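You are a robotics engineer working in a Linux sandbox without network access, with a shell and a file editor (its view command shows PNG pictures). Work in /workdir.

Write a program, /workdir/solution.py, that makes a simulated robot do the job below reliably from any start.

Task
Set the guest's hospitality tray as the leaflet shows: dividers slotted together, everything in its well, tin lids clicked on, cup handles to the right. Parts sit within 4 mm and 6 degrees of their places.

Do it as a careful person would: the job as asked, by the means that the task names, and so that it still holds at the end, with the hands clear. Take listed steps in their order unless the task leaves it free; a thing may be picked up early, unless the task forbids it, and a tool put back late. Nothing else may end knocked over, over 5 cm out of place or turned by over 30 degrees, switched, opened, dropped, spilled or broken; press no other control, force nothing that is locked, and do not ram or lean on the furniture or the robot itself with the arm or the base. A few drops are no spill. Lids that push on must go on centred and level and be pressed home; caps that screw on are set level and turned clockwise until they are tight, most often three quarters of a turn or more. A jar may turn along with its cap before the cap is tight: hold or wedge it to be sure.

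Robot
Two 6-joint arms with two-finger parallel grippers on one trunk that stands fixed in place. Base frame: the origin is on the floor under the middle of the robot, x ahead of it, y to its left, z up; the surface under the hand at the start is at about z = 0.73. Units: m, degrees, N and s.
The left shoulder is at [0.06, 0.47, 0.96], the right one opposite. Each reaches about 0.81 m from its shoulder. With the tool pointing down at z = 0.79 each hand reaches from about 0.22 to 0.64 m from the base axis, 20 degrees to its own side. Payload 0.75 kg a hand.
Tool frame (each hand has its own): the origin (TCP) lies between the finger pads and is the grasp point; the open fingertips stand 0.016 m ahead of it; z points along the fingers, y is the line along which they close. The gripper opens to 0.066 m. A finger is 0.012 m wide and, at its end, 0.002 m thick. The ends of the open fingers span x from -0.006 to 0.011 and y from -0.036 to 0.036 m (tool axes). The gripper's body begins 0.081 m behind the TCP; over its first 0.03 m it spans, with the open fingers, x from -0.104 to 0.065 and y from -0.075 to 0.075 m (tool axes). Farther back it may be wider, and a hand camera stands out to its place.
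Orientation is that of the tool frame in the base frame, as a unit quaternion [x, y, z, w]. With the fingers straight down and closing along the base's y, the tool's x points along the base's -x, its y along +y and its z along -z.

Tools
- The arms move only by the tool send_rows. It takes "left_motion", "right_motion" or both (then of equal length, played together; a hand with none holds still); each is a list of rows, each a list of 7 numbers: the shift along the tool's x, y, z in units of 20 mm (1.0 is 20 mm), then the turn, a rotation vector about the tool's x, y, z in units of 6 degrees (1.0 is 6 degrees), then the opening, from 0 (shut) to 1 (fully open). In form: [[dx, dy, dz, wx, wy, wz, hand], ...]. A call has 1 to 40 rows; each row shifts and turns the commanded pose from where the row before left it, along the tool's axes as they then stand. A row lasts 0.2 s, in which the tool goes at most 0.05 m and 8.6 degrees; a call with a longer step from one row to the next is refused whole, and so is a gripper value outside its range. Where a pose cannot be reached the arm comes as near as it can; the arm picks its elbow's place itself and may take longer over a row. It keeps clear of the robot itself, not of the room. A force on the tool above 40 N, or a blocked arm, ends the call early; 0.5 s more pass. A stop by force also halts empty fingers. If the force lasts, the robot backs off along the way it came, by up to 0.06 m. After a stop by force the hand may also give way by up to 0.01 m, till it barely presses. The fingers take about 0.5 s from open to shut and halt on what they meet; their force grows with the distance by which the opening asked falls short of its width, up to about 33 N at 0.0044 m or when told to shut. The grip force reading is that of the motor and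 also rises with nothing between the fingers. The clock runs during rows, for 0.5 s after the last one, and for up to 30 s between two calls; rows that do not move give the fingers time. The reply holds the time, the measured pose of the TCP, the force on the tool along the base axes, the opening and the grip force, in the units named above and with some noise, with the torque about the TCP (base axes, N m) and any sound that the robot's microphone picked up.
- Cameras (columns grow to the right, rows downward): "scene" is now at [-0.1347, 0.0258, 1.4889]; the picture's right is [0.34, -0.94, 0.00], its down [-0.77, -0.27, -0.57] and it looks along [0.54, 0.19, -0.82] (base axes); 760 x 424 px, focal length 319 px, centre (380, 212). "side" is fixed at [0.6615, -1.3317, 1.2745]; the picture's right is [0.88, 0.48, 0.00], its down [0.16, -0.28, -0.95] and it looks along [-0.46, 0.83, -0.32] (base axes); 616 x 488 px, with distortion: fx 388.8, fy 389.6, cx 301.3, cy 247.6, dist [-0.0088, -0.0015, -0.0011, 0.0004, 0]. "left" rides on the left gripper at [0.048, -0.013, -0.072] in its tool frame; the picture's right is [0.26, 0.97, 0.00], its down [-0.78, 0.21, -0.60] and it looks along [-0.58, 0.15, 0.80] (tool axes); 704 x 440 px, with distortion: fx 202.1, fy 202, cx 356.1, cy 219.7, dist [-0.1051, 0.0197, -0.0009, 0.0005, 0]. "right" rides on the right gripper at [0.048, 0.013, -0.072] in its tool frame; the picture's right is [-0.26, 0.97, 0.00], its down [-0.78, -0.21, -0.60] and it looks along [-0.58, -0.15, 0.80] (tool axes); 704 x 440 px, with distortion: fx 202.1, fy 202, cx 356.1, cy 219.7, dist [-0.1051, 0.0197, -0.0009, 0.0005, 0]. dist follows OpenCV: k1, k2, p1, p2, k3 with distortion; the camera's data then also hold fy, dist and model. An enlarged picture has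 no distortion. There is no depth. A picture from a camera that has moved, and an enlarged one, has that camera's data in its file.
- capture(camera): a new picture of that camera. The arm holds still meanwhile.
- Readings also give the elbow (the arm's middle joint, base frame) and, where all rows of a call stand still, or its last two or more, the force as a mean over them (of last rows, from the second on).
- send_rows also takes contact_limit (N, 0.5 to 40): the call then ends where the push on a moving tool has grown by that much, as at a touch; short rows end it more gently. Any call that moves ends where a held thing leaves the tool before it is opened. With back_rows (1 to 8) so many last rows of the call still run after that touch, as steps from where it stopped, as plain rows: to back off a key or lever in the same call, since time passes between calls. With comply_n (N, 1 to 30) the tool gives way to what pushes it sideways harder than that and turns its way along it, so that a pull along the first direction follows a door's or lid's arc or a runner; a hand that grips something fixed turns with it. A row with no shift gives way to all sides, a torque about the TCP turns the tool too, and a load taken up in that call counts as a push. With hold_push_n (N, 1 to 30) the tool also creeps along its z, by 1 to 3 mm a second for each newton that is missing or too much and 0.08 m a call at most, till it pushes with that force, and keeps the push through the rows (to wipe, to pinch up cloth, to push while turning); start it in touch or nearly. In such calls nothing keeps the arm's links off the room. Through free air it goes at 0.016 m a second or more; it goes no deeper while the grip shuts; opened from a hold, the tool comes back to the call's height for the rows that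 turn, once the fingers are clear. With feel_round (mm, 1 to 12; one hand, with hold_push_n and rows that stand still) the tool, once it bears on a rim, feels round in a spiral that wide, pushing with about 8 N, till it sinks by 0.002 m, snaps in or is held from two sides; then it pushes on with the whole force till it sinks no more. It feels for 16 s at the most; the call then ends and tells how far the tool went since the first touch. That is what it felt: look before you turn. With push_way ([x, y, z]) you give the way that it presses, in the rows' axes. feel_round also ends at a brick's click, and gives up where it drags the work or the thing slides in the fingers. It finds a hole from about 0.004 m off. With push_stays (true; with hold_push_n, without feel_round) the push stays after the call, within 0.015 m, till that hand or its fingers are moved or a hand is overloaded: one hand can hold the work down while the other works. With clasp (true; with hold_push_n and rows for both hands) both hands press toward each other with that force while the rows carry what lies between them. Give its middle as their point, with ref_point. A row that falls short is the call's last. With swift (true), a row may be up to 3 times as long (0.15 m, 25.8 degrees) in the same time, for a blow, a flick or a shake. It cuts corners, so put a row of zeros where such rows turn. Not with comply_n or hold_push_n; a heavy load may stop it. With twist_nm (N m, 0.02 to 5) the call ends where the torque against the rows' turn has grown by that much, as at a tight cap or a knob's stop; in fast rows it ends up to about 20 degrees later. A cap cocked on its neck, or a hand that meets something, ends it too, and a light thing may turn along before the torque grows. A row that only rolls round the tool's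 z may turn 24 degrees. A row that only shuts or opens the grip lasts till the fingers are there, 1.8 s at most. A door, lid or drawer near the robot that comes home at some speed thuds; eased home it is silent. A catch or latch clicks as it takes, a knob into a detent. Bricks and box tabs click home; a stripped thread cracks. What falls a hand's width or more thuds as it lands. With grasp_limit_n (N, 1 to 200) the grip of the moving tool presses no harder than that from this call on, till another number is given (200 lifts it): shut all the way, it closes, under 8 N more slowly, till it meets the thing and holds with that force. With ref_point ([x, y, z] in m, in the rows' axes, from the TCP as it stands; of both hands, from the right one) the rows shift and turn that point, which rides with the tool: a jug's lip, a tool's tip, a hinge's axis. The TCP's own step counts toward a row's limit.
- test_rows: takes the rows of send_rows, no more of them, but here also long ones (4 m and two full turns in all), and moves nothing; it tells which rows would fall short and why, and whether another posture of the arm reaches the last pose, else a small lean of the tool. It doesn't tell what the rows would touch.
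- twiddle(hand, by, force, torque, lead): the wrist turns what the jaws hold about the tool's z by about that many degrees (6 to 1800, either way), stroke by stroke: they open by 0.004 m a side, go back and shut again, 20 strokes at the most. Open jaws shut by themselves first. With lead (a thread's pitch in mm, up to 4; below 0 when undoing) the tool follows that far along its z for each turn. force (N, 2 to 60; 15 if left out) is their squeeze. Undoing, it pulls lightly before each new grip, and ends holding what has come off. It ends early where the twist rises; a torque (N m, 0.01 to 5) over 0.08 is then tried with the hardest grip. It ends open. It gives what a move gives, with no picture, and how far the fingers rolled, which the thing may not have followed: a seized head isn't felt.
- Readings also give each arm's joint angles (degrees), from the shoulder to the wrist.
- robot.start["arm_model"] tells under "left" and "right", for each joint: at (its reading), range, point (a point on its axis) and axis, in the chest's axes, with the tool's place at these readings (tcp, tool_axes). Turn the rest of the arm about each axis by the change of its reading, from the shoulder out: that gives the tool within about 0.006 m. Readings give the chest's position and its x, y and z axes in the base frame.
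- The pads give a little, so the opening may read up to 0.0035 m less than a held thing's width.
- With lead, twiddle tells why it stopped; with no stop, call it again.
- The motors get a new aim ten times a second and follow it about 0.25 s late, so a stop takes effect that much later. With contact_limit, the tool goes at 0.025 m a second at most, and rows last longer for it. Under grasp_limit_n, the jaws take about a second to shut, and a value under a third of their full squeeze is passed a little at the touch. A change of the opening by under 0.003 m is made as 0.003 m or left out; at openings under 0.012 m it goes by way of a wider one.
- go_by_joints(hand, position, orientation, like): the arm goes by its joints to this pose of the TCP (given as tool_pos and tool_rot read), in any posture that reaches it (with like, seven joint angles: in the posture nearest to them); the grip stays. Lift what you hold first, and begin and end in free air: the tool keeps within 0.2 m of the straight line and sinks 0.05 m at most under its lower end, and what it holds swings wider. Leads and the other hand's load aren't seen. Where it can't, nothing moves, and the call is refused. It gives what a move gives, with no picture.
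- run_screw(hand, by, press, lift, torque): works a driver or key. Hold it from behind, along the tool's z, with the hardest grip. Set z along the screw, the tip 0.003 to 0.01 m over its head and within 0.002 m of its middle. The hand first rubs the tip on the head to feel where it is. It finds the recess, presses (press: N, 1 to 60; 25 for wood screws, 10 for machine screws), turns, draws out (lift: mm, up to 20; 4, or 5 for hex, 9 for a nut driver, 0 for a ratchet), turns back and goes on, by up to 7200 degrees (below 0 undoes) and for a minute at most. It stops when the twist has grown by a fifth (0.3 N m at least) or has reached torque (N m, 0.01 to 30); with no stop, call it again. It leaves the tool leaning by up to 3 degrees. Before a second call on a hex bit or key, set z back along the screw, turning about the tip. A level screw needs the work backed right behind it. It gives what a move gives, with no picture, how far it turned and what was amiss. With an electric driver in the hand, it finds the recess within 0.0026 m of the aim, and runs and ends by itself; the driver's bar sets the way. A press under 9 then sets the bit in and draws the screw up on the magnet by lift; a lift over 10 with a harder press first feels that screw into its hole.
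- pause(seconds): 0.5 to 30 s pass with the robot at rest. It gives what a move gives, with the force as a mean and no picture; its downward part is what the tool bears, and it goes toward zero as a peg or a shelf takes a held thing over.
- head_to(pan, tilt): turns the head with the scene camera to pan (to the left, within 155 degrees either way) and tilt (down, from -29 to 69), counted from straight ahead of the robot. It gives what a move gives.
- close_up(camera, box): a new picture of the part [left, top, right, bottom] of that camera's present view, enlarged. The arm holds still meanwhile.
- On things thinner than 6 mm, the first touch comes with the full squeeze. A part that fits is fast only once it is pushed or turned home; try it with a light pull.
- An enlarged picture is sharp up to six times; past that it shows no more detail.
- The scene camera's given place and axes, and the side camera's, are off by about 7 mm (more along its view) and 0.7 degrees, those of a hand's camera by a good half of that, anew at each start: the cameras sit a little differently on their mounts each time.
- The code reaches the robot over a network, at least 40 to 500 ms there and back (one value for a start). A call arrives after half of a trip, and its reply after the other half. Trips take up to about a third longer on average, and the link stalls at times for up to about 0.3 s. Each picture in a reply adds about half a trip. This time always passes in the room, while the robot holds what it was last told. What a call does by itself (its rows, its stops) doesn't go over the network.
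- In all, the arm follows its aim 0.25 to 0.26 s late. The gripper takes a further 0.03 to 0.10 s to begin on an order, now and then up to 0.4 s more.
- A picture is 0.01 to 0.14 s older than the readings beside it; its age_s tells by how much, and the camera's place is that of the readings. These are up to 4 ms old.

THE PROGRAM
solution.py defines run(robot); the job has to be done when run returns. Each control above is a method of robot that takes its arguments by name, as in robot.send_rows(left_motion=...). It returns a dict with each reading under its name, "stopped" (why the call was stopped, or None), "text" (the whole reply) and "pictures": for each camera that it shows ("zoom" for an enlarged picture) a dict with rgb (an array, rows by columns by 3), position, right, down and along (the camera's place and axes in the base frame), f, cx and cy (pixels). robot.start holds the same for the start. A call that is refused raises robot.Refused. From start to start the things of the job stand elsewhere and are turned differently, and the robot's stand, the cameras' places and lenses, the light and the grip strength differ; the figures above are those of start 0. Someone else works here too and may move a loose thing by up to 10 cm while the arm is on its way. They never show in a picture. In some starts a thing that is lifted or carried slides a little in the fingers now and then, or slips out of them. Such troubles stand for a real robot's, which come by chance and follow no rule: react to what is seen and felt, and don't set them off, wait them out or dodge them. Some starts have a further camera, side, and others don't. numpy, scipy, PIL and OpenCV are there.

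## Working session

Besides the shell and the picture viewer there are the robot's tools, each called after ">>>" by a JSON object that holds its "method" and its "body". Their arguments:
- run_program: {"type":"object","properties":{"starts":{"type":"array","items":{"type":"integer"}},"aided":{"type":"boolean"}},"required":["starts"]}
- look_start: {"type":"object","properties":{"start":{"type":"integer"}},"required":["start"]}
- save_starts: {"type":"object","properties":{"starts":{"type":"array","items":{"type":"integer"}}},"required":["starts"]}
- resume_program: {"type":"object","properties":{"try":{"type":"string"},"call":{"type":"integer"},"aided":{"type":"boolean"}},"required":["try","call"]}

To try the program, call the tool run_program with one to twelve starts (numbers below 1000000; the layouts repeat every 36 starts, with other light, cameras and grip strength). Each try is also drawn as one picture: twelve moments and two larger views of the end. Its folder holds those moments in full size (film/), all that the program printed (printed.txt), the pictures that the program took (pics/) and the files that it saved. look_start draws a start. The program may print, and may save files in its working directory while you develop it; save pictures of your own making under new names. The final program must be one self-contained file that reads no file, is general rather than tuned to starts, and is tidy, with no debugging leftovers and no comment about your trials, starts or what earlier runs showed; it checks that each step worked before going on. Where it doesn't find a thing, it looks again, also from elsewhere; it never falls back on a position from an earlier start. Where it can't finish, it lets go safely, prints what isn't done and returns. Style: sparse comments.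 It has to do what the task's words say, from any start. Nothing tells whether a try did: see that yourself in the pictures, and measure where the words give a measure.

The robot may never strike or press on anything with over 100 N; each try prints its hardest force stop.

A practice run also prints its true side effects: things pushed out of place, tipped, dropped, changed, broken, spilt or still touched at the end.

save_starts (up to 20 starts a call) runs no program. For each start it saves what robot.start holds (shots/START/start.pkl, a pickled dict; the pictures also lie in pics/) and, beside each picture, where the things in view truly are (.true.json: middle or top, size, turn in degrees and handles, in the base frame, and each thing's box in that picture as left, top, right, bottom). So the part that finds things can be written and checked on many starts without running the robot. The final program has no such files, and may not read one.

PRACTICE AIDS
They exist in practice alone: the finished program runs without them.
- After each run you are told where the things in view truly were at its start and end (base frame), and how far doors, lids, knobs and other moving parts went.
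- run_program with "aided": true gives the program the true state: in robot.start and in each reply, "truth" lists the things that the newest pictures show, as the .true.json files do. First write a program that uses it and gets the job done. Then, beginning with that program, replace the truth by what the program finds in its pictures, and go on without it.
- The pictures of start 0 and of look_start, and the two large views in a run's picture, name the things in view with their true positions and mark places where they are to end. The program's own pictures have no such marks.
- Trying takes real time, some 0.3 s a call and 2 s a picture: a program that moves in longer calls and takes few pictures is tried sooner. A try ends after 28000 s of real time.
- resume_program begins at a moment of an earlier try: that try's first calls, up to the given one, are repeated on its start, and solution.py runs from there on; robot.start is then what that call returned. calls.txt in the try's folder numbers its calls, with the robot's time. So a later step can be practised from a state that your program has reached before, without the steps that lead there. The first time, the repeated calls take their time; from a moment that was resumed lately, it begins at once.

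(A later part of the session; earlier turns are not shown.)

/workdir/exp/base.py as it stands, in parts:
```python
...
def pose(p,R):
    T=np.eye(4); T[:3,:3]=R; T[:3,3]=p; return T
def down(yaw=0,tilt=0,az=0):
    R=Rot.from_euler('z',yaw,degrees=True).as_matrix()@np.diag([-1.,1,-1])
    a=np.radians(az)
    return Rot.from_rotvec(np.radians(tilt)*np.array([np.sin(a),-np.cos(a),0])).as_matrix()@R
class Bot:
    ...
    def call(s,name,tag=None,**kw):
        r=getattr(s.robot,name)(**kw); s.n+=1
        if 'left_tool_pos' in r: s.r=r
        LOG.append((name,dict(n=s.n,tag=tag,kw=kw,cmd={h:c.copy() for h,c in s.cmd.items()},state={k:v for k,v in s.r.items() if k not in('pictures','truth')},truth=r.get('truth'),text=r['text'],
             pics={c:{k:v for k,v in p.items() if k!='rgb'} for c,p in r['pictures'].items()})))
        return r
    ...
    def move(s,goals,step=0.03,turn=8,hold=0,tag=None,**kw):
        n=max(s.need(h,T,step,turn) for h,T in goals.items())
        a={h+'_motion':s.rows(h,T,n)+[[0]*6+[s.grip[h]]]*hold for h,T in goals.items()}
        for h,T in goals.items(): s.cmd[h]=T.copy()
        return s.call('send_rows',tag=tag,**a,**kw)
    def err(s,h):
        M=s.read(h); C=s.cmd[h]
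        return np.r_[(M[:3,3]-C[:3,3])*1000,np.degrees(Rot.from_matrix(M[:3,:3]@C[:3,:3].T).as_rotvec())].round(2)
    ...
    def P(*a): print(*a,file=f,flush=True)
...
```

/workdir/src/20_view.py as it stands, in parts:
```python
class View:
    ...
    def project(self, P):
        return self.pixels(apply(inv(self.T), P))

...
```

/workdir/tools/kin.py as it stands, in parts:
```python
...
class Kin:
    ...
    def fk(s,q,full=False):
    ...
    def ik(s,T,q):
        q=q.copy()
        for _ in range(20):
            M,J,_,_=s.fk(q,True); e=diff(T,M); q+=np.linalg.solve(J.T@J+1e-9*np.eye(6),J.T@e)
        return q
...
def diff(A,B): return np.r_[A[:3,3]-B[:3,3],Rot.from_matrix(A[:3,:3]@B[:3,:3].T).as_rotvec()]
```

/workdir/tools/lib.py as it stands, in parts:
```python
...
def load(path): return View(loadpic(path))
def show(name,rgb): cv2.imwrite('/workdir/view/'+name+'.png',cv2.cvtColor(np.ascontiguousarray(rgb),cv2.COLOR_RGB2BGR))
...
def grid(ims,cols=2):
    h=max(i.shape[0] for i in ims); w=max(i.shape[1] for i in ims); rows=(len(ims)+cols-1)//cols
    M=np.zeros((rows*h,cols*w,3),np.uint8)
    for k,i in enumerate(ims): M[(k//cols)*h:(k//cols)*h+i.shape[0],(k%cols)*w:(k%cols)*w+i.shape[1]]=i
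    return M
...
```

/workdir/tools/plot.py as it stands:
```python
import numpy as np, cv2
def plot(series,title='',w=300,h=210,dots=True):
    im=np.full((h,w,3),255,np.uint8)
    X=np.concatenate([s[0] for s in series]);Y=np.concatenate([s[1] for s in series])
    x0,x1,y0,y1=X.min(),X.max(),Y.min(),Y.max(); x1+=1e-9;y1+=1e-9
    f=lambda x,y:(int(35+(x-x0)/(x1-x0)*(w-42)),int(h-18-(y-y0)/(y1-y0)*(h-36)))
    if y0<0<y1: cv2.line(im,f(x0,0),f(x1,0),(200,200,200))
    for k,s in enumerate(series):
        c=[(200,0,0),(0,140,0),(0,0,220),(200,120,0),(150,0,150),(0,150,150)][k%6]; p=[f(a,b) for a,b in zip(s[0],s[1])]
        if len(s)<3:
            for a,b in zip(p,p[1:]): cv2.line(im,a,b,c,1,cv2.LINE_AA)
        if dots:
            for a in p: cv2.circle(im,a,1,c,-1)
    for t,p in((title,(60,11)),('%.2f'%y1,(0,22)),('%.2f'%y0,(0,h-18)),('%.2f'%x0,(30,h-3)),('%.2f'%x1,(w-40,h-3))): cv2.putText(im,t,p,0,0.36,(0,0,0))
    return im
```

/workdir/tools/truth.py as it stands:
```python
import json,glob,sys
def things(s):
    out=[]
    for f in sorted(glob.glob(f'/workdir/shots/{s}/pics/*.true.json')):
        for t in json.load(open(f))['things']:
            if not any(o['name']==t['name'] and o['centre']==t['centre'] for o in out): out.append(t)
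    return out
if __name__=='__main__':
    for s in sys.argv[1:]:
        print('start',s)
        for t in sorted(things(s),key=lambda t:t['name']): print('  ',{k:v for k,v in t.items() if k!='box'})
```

>>> {"method": "run_program", "body": {"starts": [4], "aided": true}}

```text
start 4: the program ran to its end; ended at 262 s after 266 calls; force stops 0; side effects: none; picture: runs/008_start4/film.png
truly, at the start (base frame, m): hospitality tray middle [0.418, -0.076, 0.743], turned -89.0 degrees; long divider middle [0.594, -0.087, 0.751], turned -92.0 degrees; short divider middle [0.409, -0.292, 0.751], turned -1.0 degrees; strong coffee capsule middle [0.506, -0.517, 0.744], turned 43.0 degrees; strong coffee capsule middle [0.608, -0.305, 0.744], turned 171.0 degrees; mild coffee capsule middle [0.362, -0.555, 0.744], turned 20.0 degrees; mild coffee capsule middle [0.309, -0.384, 0.744], turned 93.0 degrees; milk portion middle [0.403, -0.46, 0.743], turned -5.0 degrees; milk portion middle [0.706, -0.365, 0.743], turned 58.0 degrees; green tea tin middle [0.669, -0.443, 0.76], turned -164.0 degrees; breakfast tea tin middle [0.527, -0.351, 0.76], turned -89.0 degrees; sugar bowl middle [0.579, 0.259, 0.753], turned 8.0 degrees; sugar bowl lid middle [0.593, 0.399, 0.744], turned -140.0 degrees; saucer middle [0.331, 0.235, 0.74], turned -90.0 degrees; coffee cup middle [0.455, 0.157, 0.758], turned 9.0 degrees; saucer middle [0.339, 0.397, 0.74], turned 29.0 degrees
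truly, at the end (base frame, m): hospitality tray middle [0.418, -0.076, 0.743], turned -89.0 degrees; long divider middle [0.594, -0.087, 0.751], turned -92.0 degrees; short divider middle [0.409, -0.292, 0.751], turned -1.0 degrees; strong coffee capsule middle [0.506, -0.517, 0.744], turned 43.0 degrees; strong coffee capsule middle [0.608, -0.305, 0.744], turned 171.0 degrees; mild coffee capsule middle [0.362, -0.555, 0.744], turned 20.0 degrees; mild coffee capsule middle [0.309, -0.384, 0.744], turned 93.0 degrees; milk portion middle [0.403, -0.46, 0.743], turned -5.0 degrees; milk portion middle [0.706, -0.365, 0.743], turned 58.0 degrees; green tea tin middle [0.669, -0.443, 0.76], turned -164.0 degrees; breakfast tea tin middle [0.527, -0.351, 0.76], turned -89.0 degrees; sugar bowl middle [0.579, 0.259, 0.753], turned 8.0 degrees; sugar bowl lid middle [0.593, 0.399, 0.744], turned -140.0 degrees; saucer middle [0.331, 0.235, 0.74], turned -90.0 degrees; coffee cup middle [0.455, 0.157, 0.758], turned 9.0 degrees; saucer middle [0.339, 0.397, 0.74], turned 29.0 degrees
```

```bash
cd /workdir && cat > exp/steps.py <<'EOF'
import sys; sys.path.insert(0,'tools')
from lib import *
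from plot import plot
D=pickle.load(open(sys.argv[1],'rb'))
ims=[]
for k in(0,1):
  for h in('left','right'):
    for j in range(6):
        S=[]
        for par in(0,1):
            d=[e for e in D if e[0]==k and e[1]==h and e[2]%2==par]
            S.append((np.degrees([e[4][j]-e[3][j] for e in d]),np.degrees([e[5][j]-e[3][j] for e in d]),0))
        ims.append(plot(S,f'{k}{h} j{j}',250,210))
show('a',grid(ims,6))
EOF
python exp/steps.py $(ls -d runs/* | tail -1)/steps.pkl
```

```text
(no output)
```

View /workdir/view/a.png

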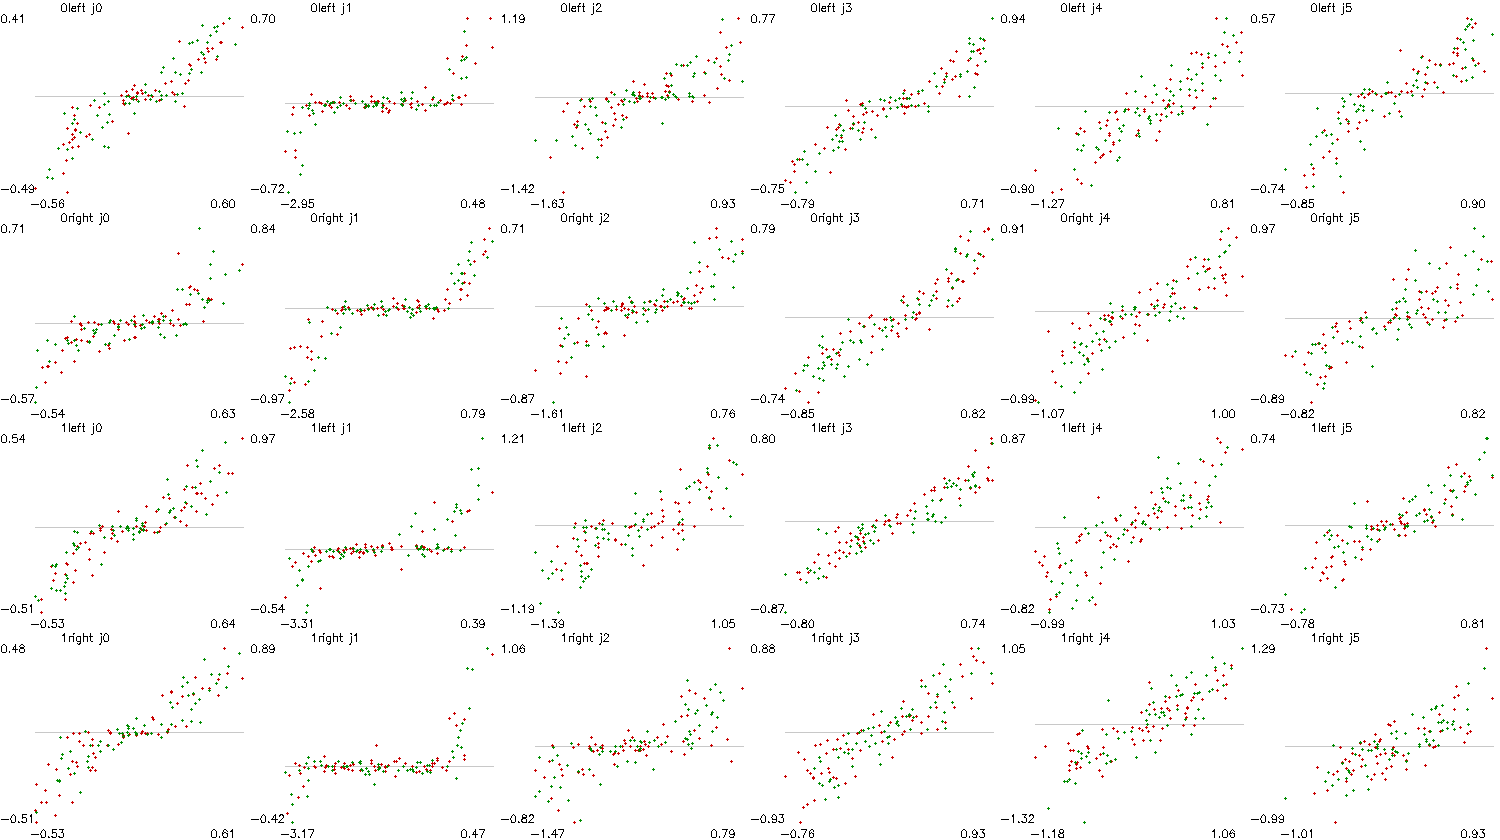

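```bash
cd /workdir && cat > exp/steps2.py <<'EOF'
import sys; sys.path.insert(0,'tools')
from lib import *
from plot import plot
from scipy.optimize import least_squares
D=pickle.load(open(sys.argv[1],'rb'))
ims=[]
for k in(0,1):
  for h in('left','right'):
    d=[e for e in D if e[0]==k and e[1]==h]
    q=np.degrees([e[3] for e in d]); c=np.degrees([e[4] for e in d]); n=np.degrees([e[5] for e in d])
    for j in range(6):
        u=(c-q)[:,j]; y=(n-q)[:,j]; dc=np.r_[0,np.diff(c[:,j])]
        f=lambda p: u-np.clip(u,p[0],p[1])
        p=least_squares(lambda p:f(p)-y,[-2.3,-0.1] if j==1 else [u.mean()-0.2,u.mean()+0.2]).x; r=y-f(p)
        g=lambda p: (lambda v: v-np.clip(v,p[0],p[1]))(u+p[2]*dc+p[3]*np.sign(dc))
        p2=least_squares(lambda p:g(p)-y,[*p,0,0]).x; r2=y-g(p2)
        mv=np.abs(y)>0.08
        print(k,h,j,p.round(2),'rms %.2f'%r[mv].std(),p2.round(2),'rms %.2f'%r2[mv].std(),'auto %.2f'%np.corrcoef(r2[1:],r2[:-1])[0,1],'cross',np.array([np.corrcoef(r2[mv],(n-q)[mv,i])[0,1] for i in range(6)]).round(1))
        ims.append(plot([(n[mv,j],(c-n)[mv,j]-np.where(y>0,p[1],p[0])[mv],0)],f'{k}{h} j{j}',250,200))
show('a',grid(ims,6))
EOF
python exp/steps2.py runs/008_start4/steps.pkl
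```

```text
0 left 0 [-0.12  0.16] rms 0.09 [-0.07  0.11 -0.01 -0.05] rms 0.09 auto 0.07 cross [ 0.4  0.2  0.2 -0.1 -0.2  0.2]
0 left 1 [-2.48 -0.28] rms 0.19 [-2.52 -0.23  0.06 -0.04] rms 0.19 auto 0.13 cross [-0.   0.5 -0.2  0.1 -0.1 -0.1]
0 left 2 [-0.58  0.08] rms 0.30 [-0.68  0.18  0.08  0.05] rms 0.30 auto 0.35 cross [ 0.2 -0.1  0.5 -0.2 -0.3 -0.1]
0 left 3 [-0.14  0.14] rms 0.11 [-0.1   0.11 -0.06 -0.01] rms 0.11 auto 0.04 cross [-0.2 -0.1 -0.1  0.3  0.1 -0.2]
0 left 4 [-0.28  0.07] rms 0.22 [-0.22  0.03 -0.1   0.  ] rms 0.21 auto 0.16 cross [-0.1 -0.  -0.5  0.2  0.5 -0.1]
0 left 5 [-0.1   0.34] rms 0.16 [-0.06  0.28 -0.12  0.02] rms 0.15 auto 0.08 cross [ 0.2  0.1  0.  -0.3 -0.2  0.4]
0 right 0 [-0.18  0.17] rms 0.13 [-0.16  0.15  0.15 -0.08] rms 0.13 auto 0.24 cross [ 0.5  0.1  0.2  0.1 -0.1  0.4]
0 right 1 [-1.73 -0.  ] rms 0.17 [-1.62 -0.12 -0.07 -0.02] rms 0.16 auto 0.21 cross [-0.   0.3 -0.3 -0.   0.1 -0.2]
0 right 2 [-0.83  0.09] rms 0.19 [-0.82  0.06 -0.1   0.05] rms 0.19 auto 0.28 cross [ 0.3 -0.1  0.4  0.1 -0.3  0.3]
0 right 3 [-0.12  0.13] rms 0.14 [-0.04  0.06 -0.09 -0.04] rms 0.13 auto -0.02 cross [-0.1  0.1  0.   0.4 -0.1 -0.3]
0 right 4 [-0.18  0.22] rms 0.20 [-0.13  0.17 -0.1   0.01] rms 0.19 auto 0.16 cross [ 0.  -0.2 -0.4 -0.   0.4 -0. ]
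0 right 5 [-0.14  0.17] rms 0.23 [-0.1   0.12 -0.17  0.07] rms 0.22 auto 0.24 cross [ 0.4  0.   0.1 -0.2 -0.   0.6]
1 left 0 [-0.1   0.15] rms 0.10 [-0.08  0.14  0.07 -0.04] rms 0.10 auto 0.36 cross [ 0.3  0.2 -0.1  0.   0.   0.3]
1 left 1 [-2.81 -0.46] rms 0.20 [-2.82 -0.48 -0.03  0.05] rms 0.20 auto 0.10 cross [ 0.1  0.5 -0.5  0.3  0.   0.1]
1 left 2 [-0.49  0.07] rms 0.28 [-0.57  0.19  0.17 -0.03] rms 0.28 auto 0.22 cross [ 0.1 -0.1  0.5 -0.1 -0.3 -0.1]
1 left 3 [-0.1   0.15] rms 0.11 [-0.03  0.07 -0.12 -0.03] rms 0.10 auto 0.25 cross [ 0.1 -0.1  0.1  0.4  0.1 -0.1]
1 left 4 [-0.26  0.19] rms 0.24 [-0.15  0.09 -0.19  0.01] rms 0.23 auto 0.25 cross [-0.1  0.  -0.5  0.1  0.5  0.2]
1 left 5 [-0.14  0.22] rms 0.14 [-0.06  0.15 -0.02 -0.07] rms 0.14 auto 0.05 cross [ 0.3  0.2 -0.1 -0.1 -0.   0.5]
1 right 0 [-0.13  0.14] rms 0.09 [-0.15  0.15 -0.01  0.01] rms 0.09 auto 0.32 cross [ 0.4  0.1 -0.3 -0.4  0.1  0.4]
1 right 1 [-2.85 -0.38] rms 0.16 [-2.89 -0.37 -0.04  0.07] rms 0.16 auto 0.16 cross [-0.1  0.7 -0.3 -0.2  0.2 -0.1]
1 right 2 [-0.87  0.03] rms 0.26 [-0.82 -0.02 -0.11  0.04] rms 0.25 auto 0.29 cross [ 0.1 -0.3  0.6  0.1 -0.2  0.1]
1 right 3 [-0.04  0.12] rms 0.18 [-0.01  0.08  0.01 -0.05] rms 0.18 auto 0.18 cross [-0.5  0.   0.   0.4 -0.  -0.3]
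1 right 4 [-0.18  0.14] rms 0.25 [-0.07  0.04 -0.06 -0.09] rms 0.24 auto 0.20 cross [ 0.   0.2 -0.4 -0.1  0.4 -0. ]
1 right 5 [-0.13  0.16] rms 0.22 [-0.14  0.17  0.07 -0.03] rms 0.22 auto -0.02 cross [ 0.5 -0.1 -0.1 -0.3 -0.1  0.6]
```

```bash
cd /workdir && cat > exp/e9.py <<'EOF'
def go(b,P):
    rng=np.random.default_rng(1); h='right'
    K=Kin(b.robot.start,h)
    def jump(T):
        r=b.call('go_by_joints',hand=h,position=T[:3,3].tolist(),orientation=Rot.from_matrix(T[:3,:3]).as_quat().tolist()); b.cmd[h]=T.copy(); return r
    A=pose((0.42,-0.1,0.86),down())
    b.move({'left':pose((0.25,0.68,1.05),down())}); b.move({h:A}); jump(A)
    q0=K.ik(A,K.q(b.r))
    def series(name,f,n=24):
        L=[];E=[];t=b.r['clock']
        for i in range(n):
            f(i); q=K.q(b.r); L.append(np.degrees(K.ik(b.cmd[h],q)-q)); E.append(b.err(h))
        L=np.array(L)[6:];E=np.array(E)[6:]
        P(name,'dt %.2f'%((b.r['clock']-t)/n),'lag',L.mean(0).round(2),'sd',L.std(0).round(2),'err sd',E.std(0).round(2),'step sd',np.diff(E,axis=0).std(0).round(2))
    series('zero',lambda i:b.move({h:b.cmd[h]}))
    series('tiny',lambda i:b.move({h:raised(b.cmd[h],1e-5*(-1)**i)}))
    series('0.3mm',lambda i:b.move({h:raised(b.cmd[h],3e-4*(-1)**i)}))
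    series('2mm',lambda i:b.move({h:raised(b.cmd[h],2e-3*(-1)**i)}))
    st=np.radians([0.1,0.15,0.15,0.15,-0.15,0.15])
    def ramp(fn):
        def f(i): fn(K.fk(K.ik(b.cmd[h],q0)+st))
        return f
    for name,fn in (('rows',lambda T:b.move({h:T})),('rows hold',lambda T:b.move({h:T},hold=3)),('rows slow',lambda T:b.move({h:T},step=0.0004)),('jump',jump)):
        jump(raised(A,0.03)); jump(A)
        series(name,ramp(fn),30)
    def side(i): b.move({h:pose(b.cmd[h][:3,3]+(0.001,0,0),b.cmd[h][:3,:3])})
    jump(raised(A,0.03)); jump(A)
    series('x ramp',side,30)
    for i in range(4):
        jump(raised(A,0.08)); b.move({h:A},step=0.02); P('down',b.err(h),np.degrees(q0-K.q(b.r)).round(2))
    for i in range(4):
        jump(raised(A,0.08)); jump(A); P('jump',b.err(h),np.degrees(q0-K.q(b.r)).round(2))
    for i in range(4):
        jump(raised(A,0.04)); b.move({h:A},step=0.003); P('slow',b.err(h),np.degrees(q0-K.q(b.r)).round(2))
def raised(T,dz): return pose(T[:3,3]+(0,0,dz),T[:3,:3])
EOF
(cat exp/base.py; tail -n +2 tools/kin.py; cat exp/e9.py) > solution.py
```

```text
(no output)
```

>>> {"method": "run_program", "body": {"starts": [4], "aided": true}}

```text
start 4: the program ran to its end; ended at 321 s after 283 calls; force stops 0; side effects: none; picture: runs/009_start4/film.png
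truly, at the start (base frame, m): hospitality tray middle [0.418, -0.076, 0.743], turned -89.0 degrees; long divider middle [0.594, -0.087, 0.751], turned -92.0 degrees; short divider middle [0.409, -0.292, 0.751], turned -1.0 degrees; strong coffee capsule middle [0.506, -0.517, 0.744], turned 43.0 degrees; strong coffee capsule middle [0.608, -0.305, 0.744], turned 171.0 degrees; mild coffee capsule middle [0.362, -0.555, 0.744], turned 20.0 degrees; mild coffee capsule middle [0.309, -0.384, 0.744], turned 93.0 degrees; milk portion middle [0.403, -0.46, 0.743], turned -5.0 degrees; milk portion middle [0.706, -0.365, 0.743], turned 58.0 degrees; green tea tin middle [0.669, -0.443, 0.76], turned -164.0 degrees; breakfast tea tin middle [0.527, -0.351, 0.76], turned -89.0 degrees; sugar bowl middle [0.579, 0.259, 0.753], turned 8.0 degrees; sugar bowl lid middle [0.593, 0.399, 0.744], turned -140.0 degrees; saucer middle [0.331, 0.235, 0.74], turned -90.0 degrees; coffee cup middle [0.455, 0.157, 0.758], turned 9.0 degrees; saucer middle [0.339, 0.397, 0.74], turned 29.0 degrees
truly, at the end (base frame, m): hospitality tray middle [0.418, -0.076, 0.743], turned -89.0 degrees; long divider middle [0.594, -0.087, 0.751], turned -92.0 degrees; short divider middle [0.409, -0.292, 0.751], turned -1.0 degrees; strong coffee capsule middle [0.506, -0.517, 0.744], turned 43.0 degrees; strong coffee capsule middle [0.608, -0.305, 0.744], turned 171.0 degrees; mild coffee capsule middle [0.362, -0.555, 0.744], turned 20.0 degrees; mild coffee capsule middle [0.309, -0.384, 0.744], turned 93.0 degrees; milk portion middle [0.403, -0.46, 0.743], turned -5.0 degrees; green tea tin middle [0.669, -0.443, 0.76], turned -164.0 degrees; breakfast tea tin middle [0.527, -0.351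, 0.76], turned -89.0 degrees; sugar bowl middle [0.579, 0.259, 0.753], turned 8.0 degrees; sugar bowl lid middle [0.593, 0.399, 0.744], turned -140.0 degrees; saucer middle [0.331, 0.235, 0.74], turned -90.0 degrees; coffee cup middle [0.455, 0.157, 0.758], turned 9.0 degrees; saucer middle [0.339, 0.397, 0.74], turned 29.0 degrees; coffee cup middle [0.492, 0.241, 0.758], turned 0.0 degrees
```

```bash
cd /workdir && cat $(ls -d runs/* | tail -1)/out.txt
```

```text
zero dt 0.86 lag [ 0.09 -0.72  0.05  0.01 -0.29  0.22] sd [0.01 0.09 0.02 0.01 0.05 0.01] err sd [0.3  0.12 0.68 0.09 0.08 0.  ] step sd [0.09 0.07 0.08 0.04 0.04 0.  ]
tiny dt 0.86 lag [ 0.05 -0.97  0.03  0.01 -0.35  0.17] sd [0.01 0.04 0.02 0.01 0.02 0.03] err sd [0.1  0.07 0.39 0.05 0.04 0.  ] step sd [0.05 0.05 0.07 0.04 0.03 0.  ]
0.3mm dt 0.87 lag [ 0.02 -1.08 -0.09  0.01 -0.33  0.13] sd [0.01 0.03 0.03 0.02 0.04 0.  ] err sd [0.16 0.18 0.35 0.03 0.05 0.  ] step sd [0.1  0.1  0.32 0.03 0.03 0.  ]
2mm dt 0.87 lag [ 0.01 -1.26 -0.02  0.04 -0.36  0.12] sd [0.01 0.07 0.08 0.   0.14 0.  ] err sd [0.09 0.15 1.02 0.   0.   0.  ] step sd [0.06 0.06 2.02 0.   0.   0.  ]
rows dt 0.86 lag [ 0.11 -0.19 -0.39  0.2   0.14  0.09] sd [0.08 0.15 0.15 0.11 0.19 0.15] err sd [0.74 0.6  1.12 0.18 0.19 0.13] step sd [0.76 0.55 1.33 0.2  0.29 0.16]
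rows hold dt 1.46 lag [ 0.1  -0.25 -0.24  0.21  0.08  0.09] sd [0.08 0.1  0.14 0.06 0.19 0.12] err sd [0.75 0.56 0.89 0.16 0.14 0.12] step sd [0.93 0.55 1.1  0.13 0.16 0.18]
rows slow dt 2.06 lag [-0.01 -0.52  0.16 -0.16  0.07 -0.06] sd [0.1  0.13 0.19 0.1  0.13 0.2 ] err sd [0.6  1.02 0.7  0.07 0.1  0.18] step sd [0.52 0.67 0.92 0.09 0.12 0.2 ]
jump dt 0.86 lag [ 0.16 -0.23 -0.15  0.2   0.09  0.14] sd [0.04 0.09 0.11 0.08 0.13 0.16] err sd [0.36 0.3  0.67 0.13 0.12 0.15] step sd [0.54 0.43 0.99 0.19 0.15 0.21]
x ramp dt 0.86 lag [-0.11 -0.34 -0.93 -0.14  0.24 -0.07] sd [0.04 0.1  0.18 0.03 0.09 0.04] err sd [0.46 0.39 0.47 0.06 0.06 0.  ] step sd [0.42 0.33 0.56 0.06 0.06 0.  ]
down [-0.8  -1.9  -1.5  -0.34  0.46  0.  ] [ 0.11 -0.09 -0.13 -0.08 -0.31  0.19]
down [-0.4   0.3  -1.4  -0.34  0.34  0.  ] [-0.02 -0.48  0.58 -0.07 -0.63  0.02]
down [-1.3  -1.1  -1.4  -0.34  0.46  0.  ] [ 0.01 -0.12 -0.05 -0.08 -0.37  0.03]
down [-1.6  -1.2  -1.6  -0.34  0.46  0.  ] [ 0.   -0.09 -0.16 -0.1  -0.29  0.03]
jump [-0.6  -0.2  -1.8  -0.34  0.34  0.  ] [-0.02 -0.42  0.39 -0.04 -0.52  0.02]
jump [-0.8   0.1  -1.5  -0.34  0.34  0.  ] [-0.05 -0.33  0.32 -0.05 -0.46  0.  ]
jump [-0.7  -0.3  -1.8  -0.34  0.34  0.  ] [-0.03 -0.35  0.29 -0.02 -0.46  0.01]
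jump [-0.8  -0.6  -1.4  -0.34  0.46  0.  ] [-0.01 -0.3   0.26 -0.04 -0.52  0.02]
slow [-1.   -0.6  -4.5  -0.46  0.57  0.  ] [ 0.01 -0.57  0.14 -0.1  -0.26  0.03]
slow [ 0.1   0.2  -3.1  -0.34  0.34  0.  ] [-0.   -0.64  0.54 -0.02 -0.41  0.02]
slow [-1.2  -1.   -2.   -0.46  0.46  0.  ] [-0.01 -0.31  0.15 -0.02 -0.52  0.01]
slow [-0.6  -0.4  -4.   -0.23  0.34  0.  ] [ 0.02 -0.5   0.1  -0.09 -0.09  0.04]
```

```bash
cd /workdir && cat > exp/col.py <<'EOF'
import sys; sys.path.insert(0,'tools')
from lib import *
from truth import things
ims=[]
for s in range(36):
    v=load(f'shots/{s}/pics/000_scene.png'); th=json.load(open(f'shots/{s}/pics/000_scene.true.json'))['things']
    X,Y=np.meshgrid(np.arange(0.80,0.16,-0.004),np.arange(0.72,-0.72,-0.004),indexing='ij')
    uv=v.project(np.stack([X,Y,0*X+0.73],-1)).astype(np.float32)
    o=cv2.remap(v.rgb,uv,None,cv2.INTER_LINEAR); cv2.putText(o,str(s),(2,12),0,0.45,(255,255,0)); ims.append(o)
show('a',grid(ims,4))
EOF
python exp/col.py
```

```text
(no output)
```

View /workdir/view/a.png

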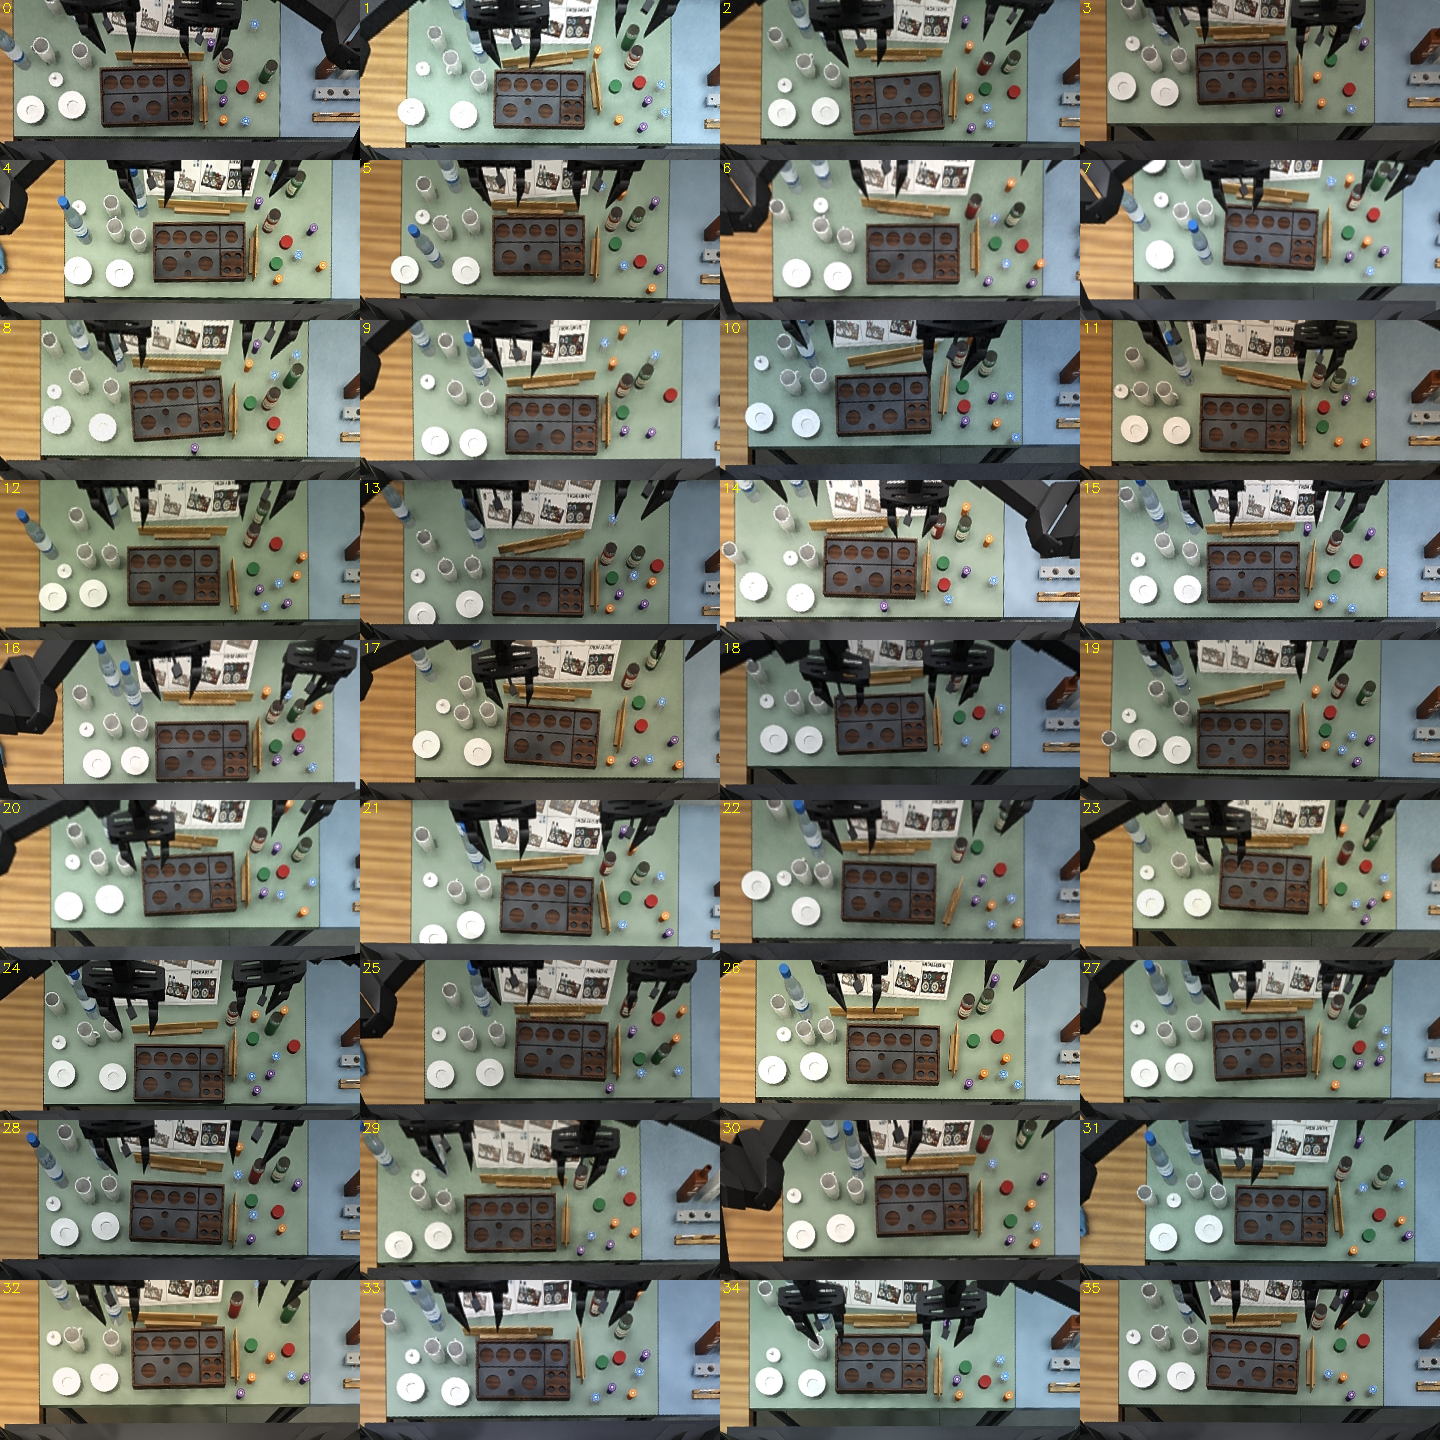

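```bash
cd /workdir && python - <<'EOF'
import sys; sys.path.insert(0,'tools')
from lib import *
L=pickle.load(open('runs/005_start4/log.pkl','rb'))
files=[f for f in sorted(glob.glob('runs/005_start4/pics/*.png')) if '000_' not in f]
calls=[c for n,c in L[1:] if c['pics']]
print([(f[-12:-4],c['tag']) for f,c in zip(files,calls)])
ims=[]
for f,box in(('runs/006_start2/pics/005_zoom.png',(120,190,220,270)),('runs/006_start2/pics/005_zoom.png',(570,170,670,250)),('runs/006_start2/pics/005_zoom.png',(470,0,620,60)),('runs/006_start2/pics/005_zoom.png',(640,70,740,330))):
    v=load(f); k=4 if box[3]-box[1]<100 else 1.5; ims.append(cv2.resize((255*(v.rgb[box[1]:box[3],box[0]:box[2]]/255)**0.6).astype(np.uint8),None,fx=k,fy=k,interpolation=cv2.INTER_CUBIC))
for f in sorted(glob.glob('runs/006_start13/pics/*_right.png'))[7:11:2]: ims.append((255*(load(f).rgb/255)**0.6).astype(np.uint8))
show('a',grid(ims,2))
EOF
```

```text
[('04_scene', None), ('005_zoom', 'tray'), ('006_zoom', None), ('007_zoom', None), ('008_zoom', None), ('009_zoom', None), ('010_zoom', None), ('011_zoom', None), ('014_left', 'full'), ('016_left', 'full'), ('017_zoom', 'saucer'), ('020_left', 'full'), ('021_zoom', 'cup'), ('023_left', 'full'), ('024_zoom', 'bowl'), ('025_zoom', 'bot2'), ('026_zoom', 'slid'), ('029_left', 'full'), ('031_left', 'full'), ('032_zoom', 'slid'), ('033_zoom', 'bowl'), ('036_left', 'full'), ('037_zoom', 'slid'), ('039_left', 'full'), ('042_left', 'full'), ('043_zoom', 'cup'), ('045_left', 'full'), ('046_zoom', 'saucer'), ('049_left', 'full'), ('050_zoom', 'saucer'), ('052_left', 'grip'), ('054_left', 'grip'), ('057_left', 'grip'), ('058_zoom', 'gripzoom'), ('060_left', 'grip'), ('061_zoom', 'gripzoom'), ('67_right', 'full'), ('69_right', 'full'), ('070_zoom', 'cap'), ('071_zoom',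 'green'), ('072_zoom', 'milk'), ('073_zoom', 'short'), ('76_right', 'full'), ('077_zoom', 'tin'), ('078_zoom', 'red'), ('079_zoom', 'milk'), ('81_right', 'full'), ('082_zoom', 'long'), ('85_right', 'full'), ('086_zoom', 'milk'), ('087_zoom', 'green'), ('088_zoom', 'red'), ('089_zoom', 'tin')]
```

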